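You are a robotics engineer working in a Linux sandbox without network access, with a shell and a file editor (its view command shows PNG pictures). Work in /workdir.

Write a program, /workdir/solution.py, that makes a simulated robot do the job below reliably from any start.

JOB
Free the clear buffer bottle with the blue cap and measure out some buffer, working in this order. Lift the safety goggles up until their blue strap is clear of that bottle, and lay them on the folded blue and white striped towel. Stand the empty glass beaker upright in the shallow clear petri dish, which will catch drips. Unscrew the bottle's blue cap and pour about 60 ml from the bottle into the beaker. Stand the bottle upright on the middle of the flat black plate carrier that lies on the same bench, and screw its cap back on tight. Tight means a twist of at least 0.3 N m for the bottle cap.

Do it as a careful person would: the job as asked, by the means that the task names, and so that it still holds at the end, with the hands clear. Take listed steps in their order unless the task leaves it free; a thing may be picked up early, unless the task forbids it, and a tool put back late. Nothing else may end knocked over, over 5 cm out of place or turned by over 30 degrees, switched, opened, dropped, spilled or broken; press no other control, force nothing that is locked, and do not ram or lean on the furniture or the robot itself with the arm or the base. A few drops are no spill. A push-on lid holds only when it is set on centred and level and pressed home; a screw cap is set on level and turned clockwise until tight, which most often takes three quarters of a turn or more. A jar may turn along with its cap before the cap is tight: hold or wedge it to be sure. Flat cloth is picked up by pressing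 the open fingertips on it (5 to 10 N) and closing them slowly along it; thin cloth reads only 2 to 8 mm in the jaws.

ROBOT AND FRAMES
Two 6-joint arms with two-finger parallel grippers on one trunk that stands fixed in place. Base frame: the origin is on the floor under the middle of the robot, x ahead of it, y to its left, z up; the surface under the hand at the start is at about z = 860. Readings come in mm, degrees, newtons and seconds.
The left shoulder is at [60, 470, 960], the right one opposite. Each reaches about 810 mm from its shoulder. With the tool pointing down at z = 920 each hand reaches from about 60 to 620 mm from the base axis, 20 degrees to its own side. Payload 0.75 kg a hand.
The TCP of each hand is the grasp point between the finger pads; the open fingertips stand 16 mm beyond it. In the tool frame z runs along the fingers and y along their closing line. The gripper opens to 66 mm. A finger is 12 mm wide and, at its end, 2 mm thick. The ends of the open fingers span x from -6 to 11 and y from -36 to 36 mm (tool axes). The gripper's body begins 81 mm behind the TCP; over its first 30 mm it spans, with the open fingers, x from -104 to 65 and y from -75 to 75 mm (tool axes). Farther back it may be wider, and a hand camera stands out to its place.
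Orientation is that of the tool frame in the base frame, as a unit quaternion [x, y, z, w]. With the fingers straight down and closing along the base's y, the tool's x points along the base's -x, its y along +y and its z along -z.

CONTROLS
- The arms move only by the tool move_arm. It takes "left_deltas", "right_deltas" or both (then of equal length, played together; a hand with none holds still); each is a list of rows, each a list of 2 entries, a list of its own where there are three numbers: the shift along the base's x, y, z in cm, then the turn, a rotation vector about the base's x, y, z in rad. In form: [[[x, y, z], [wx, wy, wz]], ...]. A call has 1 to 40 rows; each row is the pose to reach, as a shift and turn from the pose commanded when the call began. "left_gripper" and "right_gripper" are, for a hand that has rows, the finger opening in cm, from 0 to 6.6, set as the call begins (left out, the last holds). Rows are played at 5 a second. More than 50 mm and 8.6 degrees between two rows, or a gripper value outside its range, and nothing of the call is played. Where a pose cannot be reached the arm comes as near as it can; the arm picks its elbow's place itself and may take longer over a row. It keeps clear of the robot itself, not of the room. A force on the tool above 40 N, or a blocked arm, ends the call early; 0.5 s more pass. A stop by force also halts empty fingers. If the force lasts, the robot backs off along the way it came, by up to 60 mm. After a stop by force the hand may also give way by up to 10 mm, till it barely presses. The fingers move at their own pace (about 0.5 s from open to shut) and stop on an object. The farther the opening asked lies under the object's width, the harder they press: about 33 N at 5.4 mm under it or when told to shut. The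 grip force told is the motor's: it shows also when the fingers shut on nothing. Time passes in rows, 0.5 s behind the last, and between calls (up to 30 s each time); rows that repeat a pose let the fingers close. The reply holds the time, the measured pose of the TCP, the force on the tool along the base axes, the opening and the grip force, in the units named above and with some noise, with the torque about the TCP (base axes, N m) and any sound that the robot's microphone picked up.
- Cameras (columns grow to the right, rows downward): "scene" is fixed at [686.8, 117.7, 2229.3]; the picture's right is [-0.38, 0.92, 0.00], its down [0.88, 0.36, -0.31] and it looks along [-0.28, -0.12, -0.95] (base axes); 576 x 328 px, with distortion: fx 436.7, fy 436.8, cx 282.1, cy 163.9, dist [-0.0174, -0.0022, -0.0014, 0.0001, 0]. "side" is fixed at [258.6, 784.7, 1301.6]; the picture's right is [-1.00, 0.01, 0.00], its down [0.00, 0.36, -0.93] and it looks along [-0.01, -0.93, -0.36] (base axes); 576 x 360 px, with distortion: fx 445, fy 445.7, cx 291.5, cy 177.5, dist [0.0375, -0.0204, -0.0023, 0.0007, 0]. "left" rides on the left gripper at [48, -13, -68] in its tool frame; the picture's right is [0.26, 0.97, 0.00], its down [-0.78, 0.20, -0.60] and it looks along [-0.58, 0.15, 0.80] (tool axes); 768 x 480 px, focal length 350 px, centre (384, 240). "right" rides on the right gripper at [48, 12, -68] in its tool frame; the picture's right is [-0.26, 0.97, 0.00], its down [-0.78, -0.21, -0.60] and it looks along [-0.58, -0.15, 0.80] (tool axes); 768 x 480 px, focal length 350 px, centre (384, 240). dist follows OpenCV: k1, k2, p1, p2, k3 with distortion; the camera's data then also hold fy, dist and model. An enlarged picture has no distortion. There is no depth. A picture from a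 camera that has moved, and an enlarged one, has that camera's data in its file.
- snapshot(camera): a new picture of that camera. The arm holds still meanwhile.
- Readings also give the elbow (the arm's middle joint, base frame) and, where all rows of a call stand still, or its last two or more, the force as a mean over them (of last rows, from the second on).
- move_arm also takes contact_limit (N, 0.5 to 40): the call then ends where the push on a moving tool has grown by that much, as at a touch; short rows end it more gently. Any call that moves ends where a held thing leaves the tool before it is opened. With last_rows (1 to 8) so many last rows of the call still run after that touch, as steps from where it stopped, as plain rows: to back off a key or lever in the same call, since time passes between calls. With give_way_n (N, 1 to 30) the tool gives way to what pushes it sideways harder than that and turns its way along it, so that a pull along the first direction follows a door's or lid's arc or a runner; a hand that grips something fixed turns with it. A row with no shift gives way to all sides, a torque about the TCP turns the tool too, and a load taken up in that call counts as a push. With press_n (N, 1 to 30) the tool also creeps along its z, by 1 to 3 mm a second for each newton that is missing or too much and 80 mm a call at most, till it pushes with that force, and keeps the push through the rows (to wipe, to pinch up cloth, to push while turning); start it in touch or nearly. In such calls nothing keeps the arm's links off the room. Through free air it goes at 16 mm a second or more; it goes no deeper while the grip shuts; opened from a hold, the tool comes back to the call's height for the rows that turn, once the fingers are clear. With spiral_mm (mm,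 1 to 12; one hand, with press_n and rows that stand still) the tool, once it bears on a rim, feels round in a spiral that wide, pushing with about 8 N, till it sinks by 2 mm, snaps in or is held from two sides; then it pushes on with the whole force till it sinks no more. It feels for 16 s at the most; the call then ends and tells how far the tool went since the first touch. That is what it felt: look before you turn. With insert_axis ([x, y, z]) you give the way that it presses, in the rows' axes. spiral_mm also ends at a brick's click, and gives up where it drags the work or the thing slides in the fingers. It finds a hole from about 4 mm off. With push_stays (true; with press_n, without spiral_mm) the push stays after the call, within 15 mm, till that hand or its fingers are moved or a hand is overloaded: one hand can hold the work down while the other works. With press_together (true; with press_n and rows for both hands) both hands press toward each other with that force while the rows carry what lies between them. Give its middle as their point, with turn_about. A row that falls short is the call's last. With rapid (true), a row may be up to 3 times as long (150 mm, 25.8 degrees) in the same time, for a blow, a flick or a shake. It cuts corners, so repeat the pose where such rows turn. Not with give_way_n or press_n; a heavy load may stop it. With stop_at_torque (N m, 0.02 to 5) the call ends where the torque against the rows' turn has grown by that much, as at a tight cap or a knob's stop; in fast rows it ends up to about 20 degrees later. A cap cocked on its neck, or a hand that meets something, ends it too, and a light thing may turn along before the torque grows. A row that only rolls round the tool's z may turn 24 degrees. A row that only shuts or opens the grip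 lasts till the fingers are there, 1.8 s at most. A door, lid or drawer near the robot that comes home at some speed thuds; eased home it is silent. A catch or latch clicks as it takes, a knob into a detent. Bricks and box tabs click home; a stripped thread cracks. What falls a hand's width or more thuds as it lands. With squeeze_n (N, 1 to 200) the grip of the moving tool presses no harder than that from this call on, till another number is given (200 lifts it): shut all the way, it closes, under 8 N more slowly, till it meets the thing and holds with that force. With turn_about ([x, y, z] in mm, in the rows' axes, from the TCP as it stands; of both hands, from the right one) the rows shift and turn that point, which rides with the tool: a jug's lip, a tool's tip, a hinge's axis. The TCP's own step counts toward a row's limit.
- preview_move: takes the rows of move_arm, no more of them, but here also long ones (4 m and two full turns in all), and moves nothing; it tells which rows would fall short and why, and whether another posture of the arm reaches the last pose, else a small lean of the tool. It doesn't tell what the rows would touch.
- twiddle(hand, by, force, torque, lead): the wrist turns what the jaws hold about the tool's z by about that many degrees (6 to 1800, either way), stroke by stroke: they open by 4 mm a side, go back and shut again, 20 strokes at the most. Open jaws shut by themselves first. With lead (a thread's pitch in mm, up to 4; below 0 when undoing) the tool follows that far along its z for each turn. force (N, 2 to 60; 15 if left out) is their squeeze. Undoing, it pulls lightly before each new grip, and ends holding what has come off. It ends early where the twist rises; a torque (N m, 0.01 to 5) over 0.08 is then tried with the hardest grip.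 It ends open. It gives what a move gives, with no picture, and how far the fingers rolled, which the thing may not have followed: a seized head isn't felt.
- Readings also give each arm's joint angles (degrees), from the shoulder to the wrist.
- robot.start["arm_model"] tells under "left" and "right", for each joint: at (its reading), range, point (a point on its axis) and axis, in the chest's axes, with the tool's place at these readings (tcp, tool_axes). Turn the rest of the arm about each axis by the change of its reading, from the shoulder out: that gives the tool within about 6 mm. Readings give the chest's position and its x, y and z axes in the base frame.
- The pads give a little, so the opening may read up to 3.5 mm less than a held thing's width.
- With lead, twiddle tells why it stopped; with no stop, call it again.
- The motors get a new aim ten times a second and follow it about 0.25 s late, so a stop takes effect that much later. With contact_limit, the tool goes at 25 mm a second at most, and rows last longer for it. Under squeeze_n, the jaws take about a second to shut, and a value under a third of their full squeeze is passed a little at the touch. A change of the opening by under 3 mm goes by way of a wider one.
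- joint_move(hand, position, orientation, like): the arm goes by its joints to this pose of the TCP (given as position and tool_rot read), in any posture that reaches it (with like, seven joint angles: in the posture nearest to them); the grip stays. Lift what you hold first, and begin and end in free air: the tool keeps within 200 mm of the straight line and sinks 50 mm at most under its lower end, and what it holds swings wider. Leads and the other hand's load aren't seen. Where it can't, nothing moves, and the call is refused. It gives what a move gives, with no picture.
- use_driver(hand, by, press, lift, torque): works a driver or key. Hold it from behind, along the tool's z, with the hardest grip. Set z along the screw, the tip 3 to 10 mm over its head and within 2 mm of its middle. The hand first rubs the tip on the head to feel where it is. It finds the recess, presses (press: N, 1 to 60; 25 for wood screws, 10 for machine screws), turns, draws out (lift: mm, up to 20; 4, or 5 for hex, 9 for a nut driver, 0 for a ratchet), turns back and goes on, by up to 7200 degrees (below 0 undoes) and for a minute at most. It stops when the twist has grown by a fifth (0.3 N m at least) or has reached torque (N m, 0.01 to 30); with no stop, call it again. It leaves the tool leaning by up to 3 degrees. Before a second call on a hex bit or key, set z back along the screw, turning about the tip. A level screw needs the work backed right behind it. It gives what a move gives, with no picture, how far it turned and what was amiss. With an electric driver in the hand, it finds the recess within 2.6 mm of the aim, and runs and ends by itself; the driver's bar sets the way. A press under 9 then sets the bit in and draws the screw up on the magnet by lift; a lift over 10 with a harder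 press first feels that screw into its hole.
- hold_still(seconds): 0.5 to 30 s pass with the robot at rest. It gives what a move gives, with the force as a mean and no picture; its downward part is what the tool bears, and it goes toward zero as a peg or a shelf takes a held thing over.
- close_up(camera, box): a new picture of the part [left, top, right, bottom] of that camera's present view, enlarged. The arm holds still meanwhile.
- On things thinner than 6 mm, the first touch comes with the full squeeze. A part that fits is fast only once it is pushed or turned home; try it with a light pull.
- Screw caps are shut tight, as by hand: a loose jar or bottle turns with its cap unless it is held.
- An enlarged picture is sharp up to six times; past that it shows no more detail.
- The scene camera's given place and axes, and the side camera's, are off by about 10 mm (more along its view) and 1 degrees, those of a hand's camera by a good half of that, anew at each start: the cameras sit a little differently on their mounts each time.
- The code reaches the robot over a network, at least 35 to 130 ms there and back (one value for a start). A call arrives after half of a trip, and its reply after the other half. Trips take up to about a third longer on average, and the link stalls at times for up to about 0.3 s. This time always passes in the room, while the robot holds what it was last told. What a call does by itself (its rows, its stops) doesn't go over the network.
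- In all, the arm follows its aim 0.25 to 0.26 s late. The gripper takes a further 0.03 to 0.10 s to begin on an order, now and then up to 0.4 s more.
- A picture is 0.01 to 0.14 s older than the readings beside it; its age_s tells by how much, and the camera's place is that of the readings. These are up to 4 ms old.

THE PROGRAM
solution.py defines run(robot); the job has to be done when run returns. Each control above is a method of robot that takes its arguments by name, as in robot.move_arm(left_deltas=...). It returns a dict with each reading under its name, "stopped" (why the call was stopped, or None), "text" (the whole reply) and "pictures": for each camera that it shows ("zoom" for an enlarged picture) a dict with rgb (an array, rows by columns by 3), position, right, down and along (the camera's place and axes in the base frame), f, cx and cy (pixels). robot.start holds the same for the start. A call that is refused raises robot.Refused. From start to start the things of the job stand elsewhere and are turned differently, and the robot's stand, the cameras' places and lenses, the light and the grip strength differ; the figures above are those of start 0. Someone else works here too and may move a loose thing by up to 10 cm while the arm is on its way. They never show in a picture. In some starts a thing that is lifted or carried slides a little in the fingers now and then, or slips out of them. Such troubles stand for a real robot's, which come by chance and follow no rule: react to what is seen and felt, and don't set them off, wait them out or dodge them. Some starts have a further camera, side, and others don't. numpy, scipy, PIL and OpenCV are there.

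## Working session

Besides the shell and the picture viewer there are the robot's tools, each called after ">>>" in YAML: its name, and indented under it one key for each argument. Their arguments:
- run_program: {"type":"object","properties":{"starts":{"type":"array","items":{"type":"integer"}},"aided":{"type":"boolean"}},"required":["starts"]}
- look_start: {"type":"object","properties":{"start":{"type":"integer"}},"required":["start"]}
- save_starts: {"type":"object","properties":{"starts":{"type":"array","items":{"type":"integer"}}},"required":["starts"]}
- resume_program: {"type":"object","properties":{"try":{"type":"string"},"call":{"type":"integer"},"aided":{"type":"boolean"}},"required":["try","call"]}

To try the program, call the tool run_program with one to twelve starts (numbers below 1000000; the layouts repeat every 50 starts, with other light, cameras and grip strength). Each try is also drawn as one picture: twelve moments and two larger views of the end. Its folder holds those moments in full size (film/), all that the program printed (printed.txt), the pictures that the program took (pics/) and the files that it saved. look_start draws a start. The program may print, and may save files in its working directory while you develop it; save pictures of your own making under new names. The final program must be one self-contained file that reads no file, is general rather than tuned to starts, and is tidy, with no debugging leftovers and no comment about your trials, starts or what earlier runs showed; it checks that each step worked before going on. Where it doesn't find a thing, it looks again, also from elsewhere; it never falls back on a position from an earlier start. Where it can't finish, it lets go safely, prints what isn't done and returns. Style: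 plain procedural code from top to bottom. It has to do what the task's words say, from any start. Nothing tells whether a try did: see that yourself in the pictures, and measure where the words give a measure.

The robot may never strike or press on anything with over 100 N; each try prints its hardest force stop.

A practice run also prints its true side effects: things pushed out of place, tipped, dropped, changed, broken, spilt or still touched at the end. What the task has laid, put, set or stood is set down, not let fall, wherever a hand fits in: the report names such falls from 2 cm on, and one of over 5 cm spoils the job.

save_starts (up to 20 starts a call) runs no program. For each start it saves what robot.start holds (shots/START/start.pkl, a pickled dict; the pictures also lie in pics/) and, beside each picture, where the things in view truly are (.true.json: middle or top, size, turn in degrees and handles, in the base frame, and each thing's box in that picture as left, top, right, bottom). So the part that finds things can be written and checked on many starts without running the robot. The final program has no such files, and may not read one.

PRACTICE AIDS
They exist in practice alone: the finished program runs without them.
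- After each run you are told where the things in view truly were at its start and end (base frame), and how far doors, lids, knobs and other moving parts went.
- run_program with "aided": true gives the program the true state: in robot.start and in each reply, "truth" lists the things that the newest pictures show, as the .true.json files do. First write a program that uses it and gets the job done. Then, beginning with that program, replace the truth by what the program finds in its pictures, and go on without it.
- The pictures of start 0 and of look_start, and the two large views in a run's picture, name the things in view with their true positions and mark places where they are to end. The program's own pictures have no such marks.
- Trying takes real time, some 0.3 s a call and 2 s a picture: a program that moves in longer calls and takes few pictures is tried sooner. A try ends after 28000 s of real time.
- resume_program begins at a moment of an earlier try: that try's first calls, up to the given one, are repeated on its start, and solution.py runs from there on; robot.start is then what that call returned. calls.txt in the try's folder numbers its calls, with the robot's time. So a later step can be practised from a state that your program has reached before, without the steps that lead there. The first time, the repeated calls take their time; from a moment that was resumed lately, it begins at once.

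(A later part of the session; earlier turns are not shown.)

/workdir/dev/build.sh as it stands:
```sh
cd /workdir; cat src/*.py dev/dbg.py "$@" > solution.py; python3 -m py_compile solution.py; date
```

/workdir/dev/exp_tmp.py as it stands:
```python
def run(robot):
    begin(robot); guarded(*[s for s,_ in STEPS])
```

>>> run_program:
  starts: [54,62,78,101,109,135,86,72,110,126]
  aided: true

```text
start 54: the program ran to its end; ended at 725 s after 405 calls; force stops 0; side effects: bench carrier was pushed out of place; picture: runs/042_start54/film.png
truly, at the start (base frame, mm): safety goggles middle [465.0, 50.0, 897.0], turned -90.0 degrees; blotting towel top [422.0, -187.0, 876.0], turned -13.0 degrees; lab beaker middle [401.0, 260.0, 907.0], turned -168.0 degrees; petri dish top [533.0, 255.0, 864.0], turned 10.0 degrees; buffer bottle middle [475.0, 50.0, 934.0], turned -90.0 degrees; bench carrier top [628.0, -216.0, 884.0], turned -109.0 degrees; bottle cap middle [475.0, 50.0, 1003.0], turned -90.0 degrees; blotting towel middle [422.0, -187.0, 868.0], turned -13.0 degrees; petri dish middle [533.0, 255.0, 867.0], turned 10.0 degrees
truly, at the end (base frame, mm): safety goggles middle [428.0, -184.0, 913.0], turned -102.0 degrees; blotting towel top [422.0, -187.0, 876.0], turned -13.0 degrees; lab beaker middle [534.0, 253.0, 911.0], turned -159.0 degrees; petri dish top [533.0, 255.0, 864.0], turned 10.0 degrees; buffer bottle middle [523.0, -27.0, 958.0], turned -96.0 degrees; bench carrier top [524.0, -24.0, 884.0], turned -109.0 degrees
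truly, parts that move: bench plate reader open key slides from 0 (shut) to 3 (open) mm: -0 at the start, -0 to -0 on the way, -0 at the end; bench plate reader read key slides from 0 (shut) to 3 (open) mm: -0 at the start, -0 to -0 on the way, -0 at the end; bench plate reader tray slides from 0 (shut) to 190 (open) mm: 0 at the start, 0 to 0 on the way, 0 at the end; incubator door turns from 0 (shut) to 115 (open) degrees: 0 at the start, 0 to 0 on the way, 0 at the end; barcode scan key slides from 0 (shut) to 3 (open) mm: -0 at the start, -0 to -0 on the way, -0 at the end; dispenser wash key slides from 0 (shut) to 3 (open) mm: -0 at the start, -0 to -0 on the way, -0 at the end; dispenser fill key slides from 0 (shut) to 3 (open) mm: -0 at the start, -0 to -0 on the way, -0 at the end
The beaker holds about 61 ml.
return_carrier: the right arm finds no free way
return_carrier: the right arm finds no free way
return_carrier: the right arm finds no free way
return_carrier: the right arm finds no free way

start 62: the program ran to its end; ended at 568 s after 344 calls; force stops 0; side effects: buffer is still touched; buffer/cap is still touched; picture: runs/042_start62/film.png
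truly, at the start (base frame, mm): safety goggles middle [365.0, -50.0, 897.0], turned -90.0 degrees; blotting towel top [318.0, -363.0, 876.0], turned 162.0 degrees; lab beaker middle [397.0, 233.0, 907.0], turned 11.0 degrees; petri dish top [447.0, 107.0, 864.0], turned -12.0 degrees; buffer bottle middle [375.0, -50.0, 934.0], turned -90.0 degrees; bench carrier top [527.0, -115.0, 884.0], turned 8.0 degrees; bottle cap middle [375.0, -50.0, 1003.0], turned -90.0 degrees; petri dish middle [447.0, 107.0, 867.0], turned -12.0 degrees; plate carrier middle [526.0, -110.0, 875.0], turned 8.0 degrees; blotting towel middle [318.0, -363.0, 868.0], turned 162.0 degrees; plate lid middle [570.0, 70.0, 872.0], turned -6.0 degrees; microplate middle [570.0, 70.0, 867.0], turned -6.0 degrees; plate nest middle [570.0, 260.0, 872.0], turned -90.0 degrees
truly, at the end (base frame, mm): safety goggles middle [317.0, -360.0, 914.0], turned -42.0 degrees; blotting towel top [318.0, -363.0, 876.0], turned 162.0 degrees; lab beaker middle [448.0, 103.0, 911.0], turned 1.0 degrees; petri dish top [449.0, 105.0, 864.0], turned -13.0 degrees; buffer bottle middle [506.0, -122.0, 970.0], turned -73.0 degrees; bench carrier top [505.0, -117.0, 884.0], turned 7.0 degrees; bottle cap middle [508.0, -125.0, 1056.0], turned 171.0 degrees; plate carrier middle [504.0, -112.0, 875.0], turned 7.0 degrees; plate lid middle [570.0, 70.0, 872.0], turned -6.0 degrees; microplate middle [570.0, 70.0, 867.0], turned -6.0 degrees; petri dish middle [449.0, 105.0, 867.0], turned -13.0 degrees; bench plate reader tray middle [775.0, -227.0, 924.0], slid to 0.0 (shut 0.0, open 190.0); bench plate reader read key middle [671.0, -384.0, 945.0], slid to -0.0 (shut 0.0, open 3.0); bench plate reader open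 key middle [671.0, -378.0, 1042.0], slid to -0.0 (shut 0.0, open 3.0); blotting towel middle [318.0, -363.0, 868.0], turned 162.0 degrees; microplate middle [840.0, 45.0, 1015.0], turned -90.0 degrees
truly, parts that move: dispenser wash key slides from 0 (shut) to 3 (open) mm: -0 at the start, -0 to -0 on the way, -0 at the end; dispenser fill key slides from 0 (shut) to 3 (open) mm: -0 at the start, -0 to -0 on the way, -0 at the end; barcode scan key slides from 0 (shut) to 3 (open) mm: -0 at the start, -0 to -0 on the way, -0 at the end; bench plate reader open key slides from 0 (shut) to 3 (open) mm: -0 at the start, -0 to -0 on the way, -0 at the end; bench plate reader tray slides from 0 (shut) to 190 (open) mm: 0 at the start, 0 to 0 on the way, 0 at the end; dispenser volume dial turns from 0 (shut) to 180 (open) degrees: 0 at the start, 0 to 0 on the way, 0 at the end; bench plate reader read key slides from 0 (shut) to 3 (open) mm: -0 at the start, -0 to -0 on the way, -0 at the end; incubator door turns from 0 (shut) to 115 (open) degrees: 0 at the start, 0 to 0 on the way, 0 at the end
move_beaker: the beaker does not sink into the dish
The beaker holds about 58 ml.
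close_bottle: the cap is not to be seen
close_bottle: the cap is not to be seen
close_bottle: the cap is not to be seen
close_bottle: the cap is not to be seen

start 78: the program ran to its end; ended at 663 s after 339 calls; force stops 0; side effects: none; picture: runs/042_start78/film.png
truly, at the start (base frame, mm): safety goggles middle [465.0, -50.0, 897.0], turned -90.0 degrees; blotting towel top [402.0, -336.0, 876.0], turned -63.0 degrees; lab beaker middle [384.0, 196.0, 907.0], turned 21.0 degrees; petri dish top [522.0, 148.0, 864.0], turned -44.0 degrees; buffer bottle middle [475.0, -50.0, 934.0], turned -90.0 degrees; bench carrier top [640.0, -276.0, 884.0], turned 109.0 degrees; bottle cap middle [475.0, -50.0, 1003.0], turned -90.0 degrees; blotting towel middle [402.0, -336.0, 868.0], turned -63.0 degrees; petri dish middle [522.0, 148.0, 867.0], turned -44.0 degrees
truly, at the end (base frame, mm): safety goggles middle [400.0, -327.0, 914.0], turned -80.0 degrees; blotting towel top [402.0, -336.0, 876.0], turned -63.0 degrees; lab beaker middle [520.0, 147.0, 911.0], turned 18.0 degrees; petri dish top [522.0, 148.0, 864.0], turned -44.0 degrees; buffer bottle middle [630.0, -267.0, 958.0], turned -94.0 degrees; bench carrier top [635.0, -264.0, 884.0], turned 112.0 degrees
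truly, parts that move: bench plate reader open key slides from 0 (shut) to 3 (open) mm: -0 at the start, -0 to -0 on the way, -0 at the end; bench plate reader read key slides from 0 (shut) to 3 (open) mm: -0 at the start, -0 to -0 on the way, -0 at the end; bench plate reader tray slides from 0 (shut) to 190 (open) mm: 0 at the start, 0 to 0 on the way, 0 at the end; incubator door turns from 0 (shut) to 115 (open) degrees: 0 at the start, 0 to 0 on the way, 0 at the end; barcode scan key slides from 0 (shut) to 3 (open) mm: -0 at the start, -0 to -0 on the way, -0 at the end; dispenser wash key slides from 0 (shut) to 3 (open) mm: -0 at the start, -0 to -0 on the way, -0 at the end; sealer start key slides from 0 (shut) to 3 (open) mm: -0 at the start, -0 to -0 on the way, -0 at the end; dispenser volume dial turns from 0 (shut) to 180 (open) degrees: 0 at the start, 0 to 0 on the way, 0 at the end
The beaker holds about 58 ml.

start 101: the program ran to its end; ended at 957 s after 549 calls; force stops 3, the hardest at 40 N; side effects: buffer is still touched; picture: runs/042_start101/film.png
truly, at the start (base frame, mm): safety goggles middle [365.0, 100.0, 897.0], turned -90.0 degrees; blotting towel top [309.0, -239.0, 876.0], turned -144.0 degrees; lab beaker middle [286.0, 252.0, 907.0], turned 100.0 degrees; petri dish top [423.0, 307.0, 864.0], turned -27.0 degrees; buffer bottle middle [375.0, 100.0, 934.0], turned -90.0 degrees; bench carrier top [586.0, -4.0, 884.0], turned -87.0 degrees; bottle cap middle [375.0, 100.0, 1003.0], turned -90.0 degrees; petri dish middle [423.0, 307.0, 867.0], turned -27.0 degrees; blotting towel middle [309.0, -239.0, 868.0], turned -144.0 degrees; teaching block middle [550.0, -560.0, 877.0], turned -82.0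 degrees; plate lid middle [570.0, 220.0, 872.0], turned -6.0 degrees; microplate middle [570.0, 220.0, 867.0], turned -6.0 degrees; incubator door middle [728.0, -477.0, 1034.0], turned to 0.0 degrees (shut 0.0, open 115.0)
truly, at the end (base frame, mm): safety goggles middle [309.0, -227.0, 913.0], turned -52.0 degrees; blotting towel top [309.0, -239.0, 876.0], turned -145.0 degrees; lab beaker middle [421.0, 306.0, 911.0], turned 119.0 degrees; petri dish top [423.0, 307.0, 864.0], turned -27.0 degrees; buffer bottle middle [382.0, 89.0, 934.0], turned -98.0 degrees; bench carrier top [585.0, -3.0, 884.0], turned -88.0 degrees; bottle cap middle [381.0, 89.0, 1004.0], turned -98.0 degrees; plate carrier middle [590.0, -3.0, 875.0], turned -88.0 degrees; plate lid middle [570.0, 220.0, 872.0], turned -6.0 degrees; microplate middle [570.0, 220.0, 867.0], turned -6.0 degrees; petri dish middle [423.0, 307.0, 867.0], turned -27.0 degrees; blotting towel middle [309.0, -239.0, 868.0], turned -145.0 degrees; plate nest middle [570.0, 410.0, 872.0], turned -90.0 degrees; bench plate reader tray middle [775.0, -77.0, 924.0], slid to 0.0 (shut 0.0, open 190.0); bench plate reader read key middle [671.0, -234.0, 945.0], slid to -0.0 (shut 0.0, open 3.0); bench plate reader open key middle [671.0, -228.0, 1042.0], slid to -0.0 (shut 0.0, open 3.0)
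truly, parts that move: incubator door turns from 0 (shut) to 115 (open) degrees: 0 at the start, 0 to 0 on the way, 0 at the end; barcode scan key slides from 0 (shut) to 3 (open) mm: -0 at the start, -0 to -0 on the way, -0 at the end; bench plate reader open key slides from 0 (shut) to 3 (open) mm: -0 at the start, -0 to -0 on the way, -0 at the end; bench plate reader read key slides from 0 (shut) to 3 (open) mm: -0 at the start, -0 to -0 on the way, -0 at the end; bench plate reader tray slides from 0 (shut) to 190 (open) mm: 0 at the start, 0 to 0 on the way, 0 at the end; dispenser wash key slides from 0 (shut) to 3 (open) mm: -0 at the start, -0 to -0 on the way, -0 at the end; dispenser fill key slides from 0 (shut) to 3 (open) mm: -0 at the start, -0 to -0 on the way, -0 at the end; incubator heat key slides from 0 (shut) to 3 (open) mm: -0 at the start, -0 to -0 on the way, -0 at the end
make_room: the right arm was stopped in row 2 (right hand): the force on the tool passed its limit at 40 N (the readings are from after the stop); the commanded pose is now the measured one
make_room: the right arm was stopped in row 2 (right hand): the force on the tool passed its limit at 40 N (the readings are from after the stop); the commanded pose is now the measured one
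make_room: the right arm was stopped in row 2 (right hand): the force on the tool passed its limit at 40 N (the readings are from after the stop); the commanded pose is now the measured one
make_room: the carrier does not follow the fingers

start 109: the program ran to its end; ended at 619 s after 353 calls; force stops 0; side effects: buffer tipped; bench carrier was pushed out of place; buffer is still touched; buffer/cap is still touched; picture: runs/042_start109/film.png
truly, at the start (base frame, mm): safety goggles middle [415.0, 0.0, 897.0], turned -90.0 degrees; blotting towel top [375.0, -200.0, 876.0], turned -90.0 degrees; lab beaker middle [324.0, 280.0, 907.0], turned -136.0 degrees; petri dish top [477.0, 162.0, 864.0], turned 45.0 degrees; buffer bottle middle [425.0, 0.0, 934.0], turned -90.0 degrees; bench carrier top [553.0, -239.0, 884.0], turned -3.0 degrees; bottle cap middle [425.0, 0.0, 1003.0], turned -90.0 degrees; blotting towel middle [375.0, -200.0, 868.0], turned -90.0 degrees; petri dish middle [477.0, 162.0, 867.0], turned 45.0 degrees; plate carrier middle [553.0, -234.0, 875.0], turned -3.0 degrees; plate lid middle [620.0, 120.0, 872.0], turned -6.0 degrees; microplate middle [620.0, 120.0, 867.0], turned -6.0 degrees; plate nest middle [620.0, 310.0, 872.0], turned -90.0 degrees
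truly, at the end (base frame, mm): safety goggles middle [378.0, -184.0, 914.0], turned -110.0 degrees; lab beaker middle [486.0, 160.0, 911.0], turned -164.0 degrees; petri dish top [479.0, 158.0, 864.0], turned 47.0 degrees; buffer bottle middle [537.0, 228.0, 993.0], turned -60.0 degrees; bench carrier top [561.0, -75.0, 884.0], turned -2.0 degrees; bottle cap middle [381.0, 86.0, 941.0], turned 170.0 degrees; petri dish middle [479.0, 158.0, 867.0], turned 47.0 degrees; plate lid middle [620.0, 120.0, 872.0], turned -6.0 degrees; plate nest middle [620.0, 310.0, 872.0], turned -90.0 degrees; microplate middle [620.0, 120.0, 867.0], turned -6.0 degrees; plate carrier middle [561.0, -70.0, 875.0], turned -2.0 degrees; blotting towel middle [375.0, -200.0, 868.0], turned -90.0 degrees; microplate middle [630.0, 470.0, 867.0], turned -95.0 degrees; dispenser wash key middle [776.0, 432.0, 905.0], slid to -0.0 (shut 0.0, open 3.0); microplate middle [890.0, 95.0, 1015.0], turned -90.0 degrees; microplate middle [890.0, 95.0, 937.0], turned -90.0 degrees
truly, parts that move: barcode scan key slides from 0 (shut) to 3 (open) mm: -0 at the start, -0 to -0 on the way, -0 at the end; dispenser wash key slides from 0 (shut) to 3 (open) mm: -0 at the start, -0 to -0 on the way, -0 at the end; bench plate reader open key slides from 0 (shut) to 3 (open) mm: -0 at the start, -0 to -0 on the way, -0 at the end; dispenser fill key slides from 0 (shut) to 3 (open) mm: -0 at the start, -0 to -0 on the way, -0 at the end; bench plate reader read key slides from 0 (shut) to 3 (open) mm: -0 at the start, -0 to -0 on the way, -0 at the end; bench plate reader tray slides from 0 (shut) to 190 (open) mm: 0 at the start, 0 to 0 on the way, 0 at the end; incubator door turns from 0 (shut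) to 115 (open) degrees: 0 at the start, 0 to 0 on the way, 0 at the end
move_beaker: the beaker does not sink into the dish
move_beaker: the beaker does not sink into the dish
pour_buffer: the beaker's base is not to be seen
pour_buffer: the beaker's base is not to be seen
pour_buffer: the beaker's base is not to be seen
pour_buffer: the beaker's base is not to be seen

start 135: the program ran to its end; ended at 670 s after 350 calls; force stops 0; side effects: none; picture: runs/042_start135/film.png
truly, at the start (base frame, mm): safety goggles middle [465.0, -50.0, 897.0], turned -90.0 degrees; blotting towel top [404.0, -312.0, 876.0], turned -140.0 degrees; lab beaker middle [388.0, 94.0, 907.0], turned -5.0 degrees; petri dish top [511.0, 107.0, 864.0], turned 31.0 degrees; buffer bottle middle [475.0, -50.0, 934.0], turned -90.0 degrees; bench carrier top [653.0, -260.0, 884.0], turned -129.0 degrees; bottle cap middle [475.0, -50.0, 1003.0], turned -90.0 degrees; blotting towel middle [404.0, -312.0, 868.0], turned -140.0 degrees
truly, at the end (base frame, mm): safety goggles middle [404.0, -307.0, 914.0], turned -81.0 degrees; blotting towel top [404.0, -312.0, 876.0], turned -140.0 degrees; lab beaker middle [508.0, 103.0, 911.0], turned -9.0 degrees; petri dish top [511.0, 107.0, 864.0], turned 31.0 degrees; buffer bottle middle [646.0, -241.0, 958.0], turned -112.0 degrees; bench carrier top [646.0, -243.0, 884.0], turned -125.0 degrees
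truly, parts that move: bench plate reader open key slides from 0 (shut) to 3 (open) mm: -0 at the start, -0 to -0 on the way, -0 at the end; bench plate reader read key slides from 0 (shut) to 3 (open) mm: -0 at the start, -0 to -0 on the way, -0 at the end; bench plate reader tray slides from 0 (shut) to 190 (open) mm: 0 at the start, 0 to 0 on the way, 0 at the end; incubator door turns from 0 (shut) to 115 (open) degrees: 0 at the start, 0 to 0 on the way, 0 at the end; barcode scan key slides from 0 (shut) to 3 (open) mm: -0 at the start, -0 to -0 on the way, -0 at the end
The beaker holds about 58 ml.

start 86: the program ran to its end; ended at 695 s after 365 calls; force stops 0; side effects: none; picture: runs/042_start86/film.png
truly, at the start (base frame, mm): safety goggles middle [415.0, 100.0, 897.0], turned -90.0 degrees; blotting towel top [390.0, -105.0, 876.0], turned 92.0 degrees; lab beaker middle [326.0, 297.0, 907.0], turned 22.0 degrees; petri dish top [477.0, 345.0, 864.0], turned -3.0 degrees; buffer bottle middle [425.0, 100.0, 934.0], turned -90.0 degrees; bench carrier top [599.0, -155.0, 884.0], turned -19.0 degrees; bottle cap middle [425.0, 100.0, 1003.0], turned -90.0 degrees; petri dish middle [477.0, 345.0, 867.0], turned -3.0 degrees; teaching block middle [600.0, -560.0, 877.0], turned -82.0 degrees; plate lid middle [620.0, 220.0, 872.0], turned -6.0 degrees; microplate middle [620.0, 220.0, 867.0], turned -6.0 degrees; plate nest middle [620.0, 410.0, 872.0], turned -90.0 degrees
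truly, at the end (base frame, mm): safety goggles middle [392.0, -99.0, 914.0], turned -106.0 degrees; blotting towel top [390.0, -105.0, 876.0], turned 92.0 degrees; lab beaker middle [475.0, 343.0, 911.0], turned 37.0 degrees; petri dish top [477.0, 345.0, 864.0], turned -3.0 degrees; buffer bottle middle [600.0, -146.0, 958.0], turned -112.0 degrees; bench carrier top [596.0, -147.0, 884.0], turned -18.0 degrees
truly, parts that move: barcode scan key slides from 0 (shut) to 3 (open) mm: -0 at the start, -0 to -0 on the way, -0 at the end; bench plate reader open key slides from 0 (shut) to 3 (open) mm: -0 at the start, -0 to -0 on the way, -0 at the end; bench plate reader read key slides from 0 (shut) to 3 (open) mm: -0 at the start, -0 to -0 on the way, -0 at the end; incubator door turns from 0 (shut) to 115 (open) degrees: 0 at the start, 0 to 0 on the way, 0 at the end; bench plate reader tray slides from 0 (shut) to 190 (open) mm: 0 at the start, 0 to 0 on the way, 0 at the end
The beaker holds about 62 ml.

start 72: the program ran to its end; ended at 690 s after 347 calls; force stops 0; side effects: none; picture: runs/042_start72/film.png
truly, at the start (base frame, mm): safety goggles middle [415.0, -100.0, 897.0], turned -90.0 degrees; blotting towel top [366.0, -398.0, 876.0], turned 55.0 degrees; lab beaker middle [343.0, 169.0, 907.0], turned 93.0 degrees; petri dish top [485.0, 106.0, 864.0], turned -3.0 degrees; buffer bottle middle [425.0, -100.0, 934.0], turned -90.0 degrees; bench carrier top [595.0, -315.0, 884.0], turned 151.0 degrees; bottle cap middle [425.0, -100.0, 1003.0], turned -90.0 degrees; blotting towel middle [366.0, -398.0, 868.0], turned 55.0 degrees; plate carrier middle [593.0, -319.0, 875.0], turned 151.0 degrees; microplate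 middle [640.0, 500.0, 867.0], turned -86.0 degrees
truly, at the end (base frame, mm): safety goggles middle [360.0, -400.0, 914.0], turned -65.0 degrees; blotting towel top [366.0, -398.0, 876.0], turned 55.0 degrees; lab beaker middle [486.0, 102.0, 911.0], turned 83.0 degrees; petri dish top [486.0, 105.0, 864.0], turned -3.0 degrees; buffer bottle middle [591.0, -290.0, 958.0], turned -86.0 degrees; bench carrier top [588.0, -297.0, 884.0], turned 153.0 degrees; blotting towel middle [366.0, -398.0, 868.0], turned 55.0 degrees
truly, parts that move: dispenser wash key slides from 0 (shut) to 3 (open) mm: -0 at the start, -0 to -0 on the way, -0 at the end; dispenser fill key slides from 0 (shut) to 3 (open) mm: -0 at the start, -0 to -0 on the way, -0 at the end; barcode scan key slides from 0 (shut) to 3 (open) mm: -0 at the start, -0 to -0 on the way, -0 at the end; bench plate reader open key slides from 0 (shut) to 3 (open) mm: -0 at the start, -0 to -0 on the way, -0 at the end; bench plate reader read key slides from 0 (shut) to 3 (open) mm: -0 at the start, -0 to -0 on the way, -0 at the end; bench plate reader tray slides from 0 (shut) to 190 (open) mm: 0 at the start, 0 to 0 on the way, 0 at the end; incubator door turns from 0 (shut) to 115 (open) degrees: 0 at the start, 0 to 0 on the way, 0 at the end
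The beaker holds about 58 ml.

start 110: the program ran to its end; ended at 648 s after 335 calls; force stops 0; side effects: none; picture: runs/042_start110/film.png
truly, at the start (base frame, mm): safety goggles middle [365.0, -50.0, 897.0], turned -90.0 degrees; blotting towel top [299.0, -309.0, 876.0], turned -92.0 degrees; lab beaker middle [296.0, 232.0, 907.0], turned 20.0 degrees; petri dish top [414.0, 167.0, 864.0], turned 168.0 degrees; buffer bottle middle [375.0, -50.0, 934.0], turned -90.0 degrees; bench carrier top [572.0, -246.0, 884.0], turned 111.0 degrees; bottle cap middle [375.0, -50.0, 1003.0], turned -90.0 degrees; petri dish middle [414.0, 167.0, 867.0], turned 168.0 degrees; blotting towel middle [299.0, -309.0, 868.0], turned -92.0 degrees; plate lid middle [570.0, 70.0, 872.0], turned -6.0 degrees; microplate middle [570.0, 70.0, 867.0], turned -6.0 degrees; plate carrier middle [567.0, -248.0, 875.0], turned 111.0 degrees
truly, at the end (base frame, mm): safety goggles middle [287.0, -314.0, 914.0], turned -67.0 degrees; blotting towel top [299.0, -309.0, 876.0], turned -92.0 degrees; lab beaker middle [413.0, 167.0, 911.0], turned 25.0 degrees; petri dish top [414.0, 167.0, 864.0], turned 168.0 degrees; buffer bottle middle [568.0, -232.0, 958.0], turned -106.0 degrees; bench carrier top [565.0, -233.0, 884.0], turned 114.0 degrees
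truly, parts that move: barcode scan key slides from 0 (shut) to 3 (open) mm: -0 at the start, -0 to -0 on the way, -0 at the end; dispenser wash key slides from 0 (shut) to 3 (open) mm: -0 at the start, -0 to -0 on the way, -0 at the end; dispenser fill key slides from 0 (shut) to 3 (open) mm: -0 at the start, -0 to -0 on the way, -0 at the end; bench plate reader open key slides from 0 (shut) to 3 (open) mm: -0 at the start, -0 to -0 on the way, -0 at the end; bench plate reader read key slides from 0 (shut) to 3 (open) mm: -0 at the start, -0 to -0 on the way, -0 at the end; bench plate reader tray slides from 0 (shut) to 190 (open) mm: 0 at the start, 0 to 0 on the way, 0 at the end; incubator door turns from 0 (shut) to 115 (open) degrees: 0 at the start, 0 to 0 on the way, 0 at the end
The beaker holds about 65 ml.

start 126: the program ran to its end; ended at 552 s after 309 calls; force stops 0; side effects: bench carrier was pushed out of place; buffer is still touched; picture: runs/042_start126/film.png
truly, at the start (base frame, mm): safety goggles middle [415.0, -100.0, 897.0], turned -90.0 degrees; blotting towel top [327.0, -295.0, 876.0], turned -101.0 degrees; lab beaker middle [326.0, 121.0, 907.0], turned -48.0 degrees; petri dish top [433.0, 203.0, 864.0], turned -90.0 degrees; buffer bottle middle [425.0, -100.0, 934.0], turned -90.0 degrees; bench carrier top [610.0, -209.0, 884.0], turned -130.0 degrees; bottle cap middle [425.0, -100.0, 1003.0], turned -90.0 degrees; blotting towel middle [327.0, -295.0, 868.0], turned -101.0 degrees; petri dish middle [433.0, 203.0, 867.0], turned -90.0 degrees; plate carrier middle [614.0, -212.0, 875.0], turned -130.0 degrees; microplate middle [640.0, 500.0, 867.0], turned -86.0 degrees
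truly, at the end (base frame, mm): safety goggles middle [326.0, -288.0, 914.0], turned -76.0 degrees; blotting towel top [327.0, -295.0, 876.0], turned -101.0 degrees; lab beaker middle [445.0, 203.0, 911.0], turned -34.0 degrees; petri dish top [441.0, 203.0, 864.0], turned -91.0 degrees; buffer bottle middle [518.0, -98.0, 958.0], turned -80.0 degrees; bench carrier top [518.0, -102.0, 884.0], turned -129.0 degrees; bottle cap middle [518.0, -98.0, 1030.0], turned 141.0 degrees; plate carrier middle [522.0, -105.0, 875.0], turned -129.0 degrees; plate lid middle [620.0, 20.0, 872.0], turned -6.0 degrees; microplate middle [620.0, 20.0, 867.0], turned -6.0 degrees; blotting towel middle [327.0, -295.0, 868.0], turned -101.0 degrees; bench plate reader tray middle [825.0, -278.0, 924.0], slid to 0.0 (shut 0.0, open 190.0); petri dish middle [441.0, 203.0, 867.0], turned -91.0 degrees; plate nest middle [620.0, 210.0, 872.0], turned -90.0 degrees; microplate middle [890.0, -5.0, 937.0], turned -90.0 degrees; microplate middle [890.0, -5.0, 1015.0], turned -90.0 degrees
truly, parts that move: dispenser wash key slides from 0 (shut) to 3 (open) mm: -0 at the start, -0 to -0 on the way, -0 at the end; dispenser fill key slides from 0 (shut) to 3 (open) mm: -0 at the start, -0 to -0 on the way, -0 at the end; barcode scan key slides from 0 (shut) to 3 (open) mm: -0 at the start, -0 to -0 on the way, -0 at the end; bench plate reader open key slides from 0 (shut) to 3 (open) mm: -0 at the start, -0 to -0 on the way, -0 at the end; bench plate reader read key slides from 0 (shut) to 3 (open) mm: -0 at the start, -0 to -0 on the way, -0 at the end; bench plate reader tray slides from 0 (shut) to 190 (open) mm: 0 at the start, 0 to 0 on the way, 0 at the end; dispenser volume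 dial turns from 0 (shut) to 180 (open) degrees: 0 at the start, 0 to 0 on the way, 0 at the end
The beaker holds about 59 ml.
close_bottle: the right arm finds no free way
close_bottle: the right arm finds no free way
close_bottle: the right arm finds no free way
close_bottle: the right arm finds no free way
```

```bash
cd /workdir; ls; wc -l src/*.py; cat dev/mk.sh; cat dev/sum.sh; cat dev/dbg.py
```

```text
__pycache__
dev
old
pics
runs
shots
solution.py
src
start0
  186 src/a_arm.py
  129 src/b_move.py
  169 src/b_plan.py
  108 src/c_cam.py
  175 src/d_cal.py
  276 src/e_see.py
  792 src/f_job.py
 1835 total
# mk.sh steps [run tag] [extra file]
cd /workdir
if [ -n "$2" ]; then
echo "def run(robot):
    restore(robot,'$2','$3'); guarded($1)" > dev/exp_tmp.py; grep -h "MARK $3" runs/$2/debug.txt
else
echo "def run(robot):
    begin(robot); guarded($1)" > dev/exp_tmp.py
fi
bash dev/build.sh $4 dev/exp_tmp.py; python3 -m pyflakes solution.py 2>/dev/null | grep undefined
# sum.sh run [pattern]: the lines of a run's debug file that matter
cd /workdir; for d in runs/$1*; do echo "== $d"; grep -a -E "${2:-Trouble|Error|MISS|STOP|SLID|NOTE|take|pull|screw|placed|end |sight|cap in|slope|retry}" $d/debug.txt | cut -c1-${W:-200}; done

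import pickle, time as _time
np.set_printoptions(precision=2, suppress=True, linewidth=220)
LOG=[]
def DEBUG(*a):
    with open('debug.txt','a') as f: print('[%.0f]'%now.get('time',0),*a,file=f)
def keep(tag,v): LOG.append((tag,v)); return v
def save():
    pickle.dump({'log':LOG,'model':model,'lead':lead,'aim':aim,'now':{k:v for k,v in now.items() if k!='robot'}},open('log.pkl','wb'))
def restore(robot,run,exact=True):
    d=pickle.load(open('/workdir/runs/%s/log.pkl'%run,'rb'))
    model.update(d['model']); now.update(d['now']); now['robot']=robot
    call('hold_still',seconds=0.5)
    for h in HANDS: forget_aim(h)
    if exact and 'aim' in d: aim.update(d['aim']); lead.update(d['lead'])
def truth(r,name):
    return [t for t in r['truth'] if t['name']==name and ('centre' in t or name=='bench carrier')][0]
def jgo(hand,pose,q=None,**kw):
    q=nearest_posture(hand,pose,joints(hand) if q is None else np.radians(q))
    assert q is not None,'no ik'
    return play(hand,joint_line(hand,joints(hand),q),**kw)
def err(hand,pose):
    a=pose_of(hand); return np.r_[a[0]-pose[0],np.degrees(rotvec(a[1]@pose[1].T))].round(1)
def st(hand): return 'gap',gap(hand),now[hand+'_finger_force'],'F',now[hand+'_force'],'T',now[hand+'_torque']
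def fine(hand,pose,n=4,tol=1.0,**kw):
    slide(hand,pose,**kw); out=[err(hand,pose)]
    for k in range(n):
        d,a=miss(hand,pose)
        if d<tol and a<.7: break
        slide(hand,pose); out.append(err(hand,pose))
    return ' '.join(map(str,out))
def tr(r,*names):
    return [(t['name'],t['centre'],t['yaw'],t['tilt'],t['foot_top_z']) for t in r['truth'] if t['name'] in names and 'centre' in t]
def peek(cam,c,r,*names):
    v=keep('peek',close_up(cam,np.array(c,float),r)); DEBUG('  peek',len(LOG),tr(now['last'],*names)); return v
def fixside(robot):
    model['side','camera']=np.zeros(3),np.eye(3); now['whole','side']=make_view('side',robot.snapshot(camera='side')['pictures']['side'])
_call=call
def call(control,**a):
    r=_call(control,**a); now['last']={k:v for k,v in r.items() if k!='pictures'}
    if r.get('stopped'): DEBUG('STOP',control,r['stopped'])
    for k in r:
        if 'sound' in k or 'hear' in k or 'short' in k: DEBUG('NOTE',k,r[k])
    return r
def rel():
    try: return _rel()
    except IndexError: return 'no truth'
def _rel():
    b,c=truth(now['last'],'buffer bottle'),truth(now['last'],'bottle cap')
    return 'cap-b %s %d tilt %d %d b %s %d'%(np.array(c['centre'])-b['centre'],(c['yaw']-b['yaw'])%360,b['tilt'],c['tilt'],b['centre'],b['yaw'])
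def jac(h,q):
    p,R=forward(h,q); J=np.zeros((6,6))
    for i in range(6):
        d=np.zeros(6); d[i]=1e-5; p2,R2=forward(h,q+d); J[:3,i]=(p2-p)/1e-5/1000; J[3:,i]=rotvec(R2@R.T)/1e-5
    return J
_play=play
def play(hand,path,push=None,**o):
    r=_play(hand,path,push,**o); m=miss(hand,forward(hand,path[-1]))
    if not r and (m[0]>25 or m[1]>8): DEBUG('MISS',hand,m,np.degrees(path[-1]))
    return r
TRUE={'bottle':'buffer bottle','beaker':'lab beaker','dish':'petri dish','carrier':'bench carrier','goggles':'safety goggles','towel':'blotting towel','cap':'bottle cap'}
MID={'bottle':74,'beaker':47.5,'goggles':37,'cap':8}
def true_place(name):
    try: t=truth(now['last'],TRUE[name]); return t.get('centre') or t['top'],t['yaw'],t.get('tilt')
    except Exception: return None
def hold_error(hand):
    name=held[hand][0]; t=true_place(name)
    if not t: return 'no truth'
    w=where(name); return 'true-model %s tilt true %s model %.1f'%((np.array(t[0])-place(w,[0,0,MID[name]])).round(1),t[2],np.degrees(np.arccos(min(w[1][2,2],1))))
def slim(x):
    if isinstance(x,dict) and 'rgb' in x and x['rgb'].ndim==3:
        return dict(x,rgb=cv2.imencode('.jpg',x['rgb'],[cv2.IMWRITE_JPEG_QUALITY,97,cv2.IMWRITE_JPEG_SAMPLING_FACTOR,cv2.IMWRITE_JPEG_SAMPLING_FACTOR_444])[1],clear=cv2.imencode('.png',x['clear'].astype(np.uint8))[1])
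    if isinstance(x,(list,tuple)): return type(x)(slim(y) for y in x)
    if isinstance(x,dict): return {k:slim(v) for k,v in x.items()}
    return x
def keep(tag,v): LOG.append((tag,slim(v))); return v
def state(): return dict(model=dict(model),lead=dict(lead),aim=dict(aim),droop=dict(droop),things=dict(things),held=dict(held),now={k:v for k,v in now.items() if k!='robot'})
MARKS={}; NCALL=[0]
def mark(tag): MARKS[tag]=dict(state(),ncall=NCALL[0]); DEBUG('MARK',tag,'call',NCALL[0])
def save(): pickle.dump(dict(state(),log=LOG,marks=MARKS),open('log.pkl','wb'))
def restore(robot,run,tag=None):
    d=pickle.load(open('/workdir/runs/%s/log.pkl'%run,'rb'))
    if tag: d=d['marks'][tag]; NCALL[0]=d['ncall']
    for k in('model','lead','aim','droop','things','held','now'): globals()[k].update(d[k])
    now['robot']=robot
_call2=call
def call(control,**a):
    NCALL[0]+=1
    return _call2(control,**a)
def guarded(*steps):
    import traceback
    try:
        for s in steps:
            t=_time.process_time(); assert attempt(s); DEBUG('cpu',round(_time.process_time()-t,1)); mark(s.__name__)
    except Exception: DEBUG(traceback.format_exc()[-700:])
    save()
def miss(hand,pose):
    a=pose_of(hand); return length(a[0]-pose[0]),degrees_between(a[1],pose[1])
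def fixup(): now.setdefault("back edge", max(foot[0] for foot, _ in things.values()) + 100)
def fixup(): now.setdefault("back edge", max(foot[0] for foot, _ in things.values()) + 100); now.setdefault("cap pitch", 52)
def resteady(): steady_bottle("collar", CARRIER_TOP)
_call3=call; INHAND={}
def call(control,**a):
    r=_call3(control,**a)
    for h in HANDS:
        if h not in held: INHAND.pop(h,0); continue
        n=held[h][0]; t=true_place(n)
        if not t or 'left_joint angles' not in now: continue
        p=place(inverse(pose_of(h)),np.array(t[0])); w=compose(pose_of(h),held[h][1]); dt=t[2]-np.degrees(np.arccos(min(w[1][2,2],1)))
        if h in INHAND and length(p-INHAND[h][0])>(8 if n=='cap' else 3.5): DEBUG('SLID',n,(p-INHAND[h][0]).round(0),'tilt off',round(dt),'z',t[0][2],'gap',gap(h))
        INHAND[h]=p,dt
    return r
```

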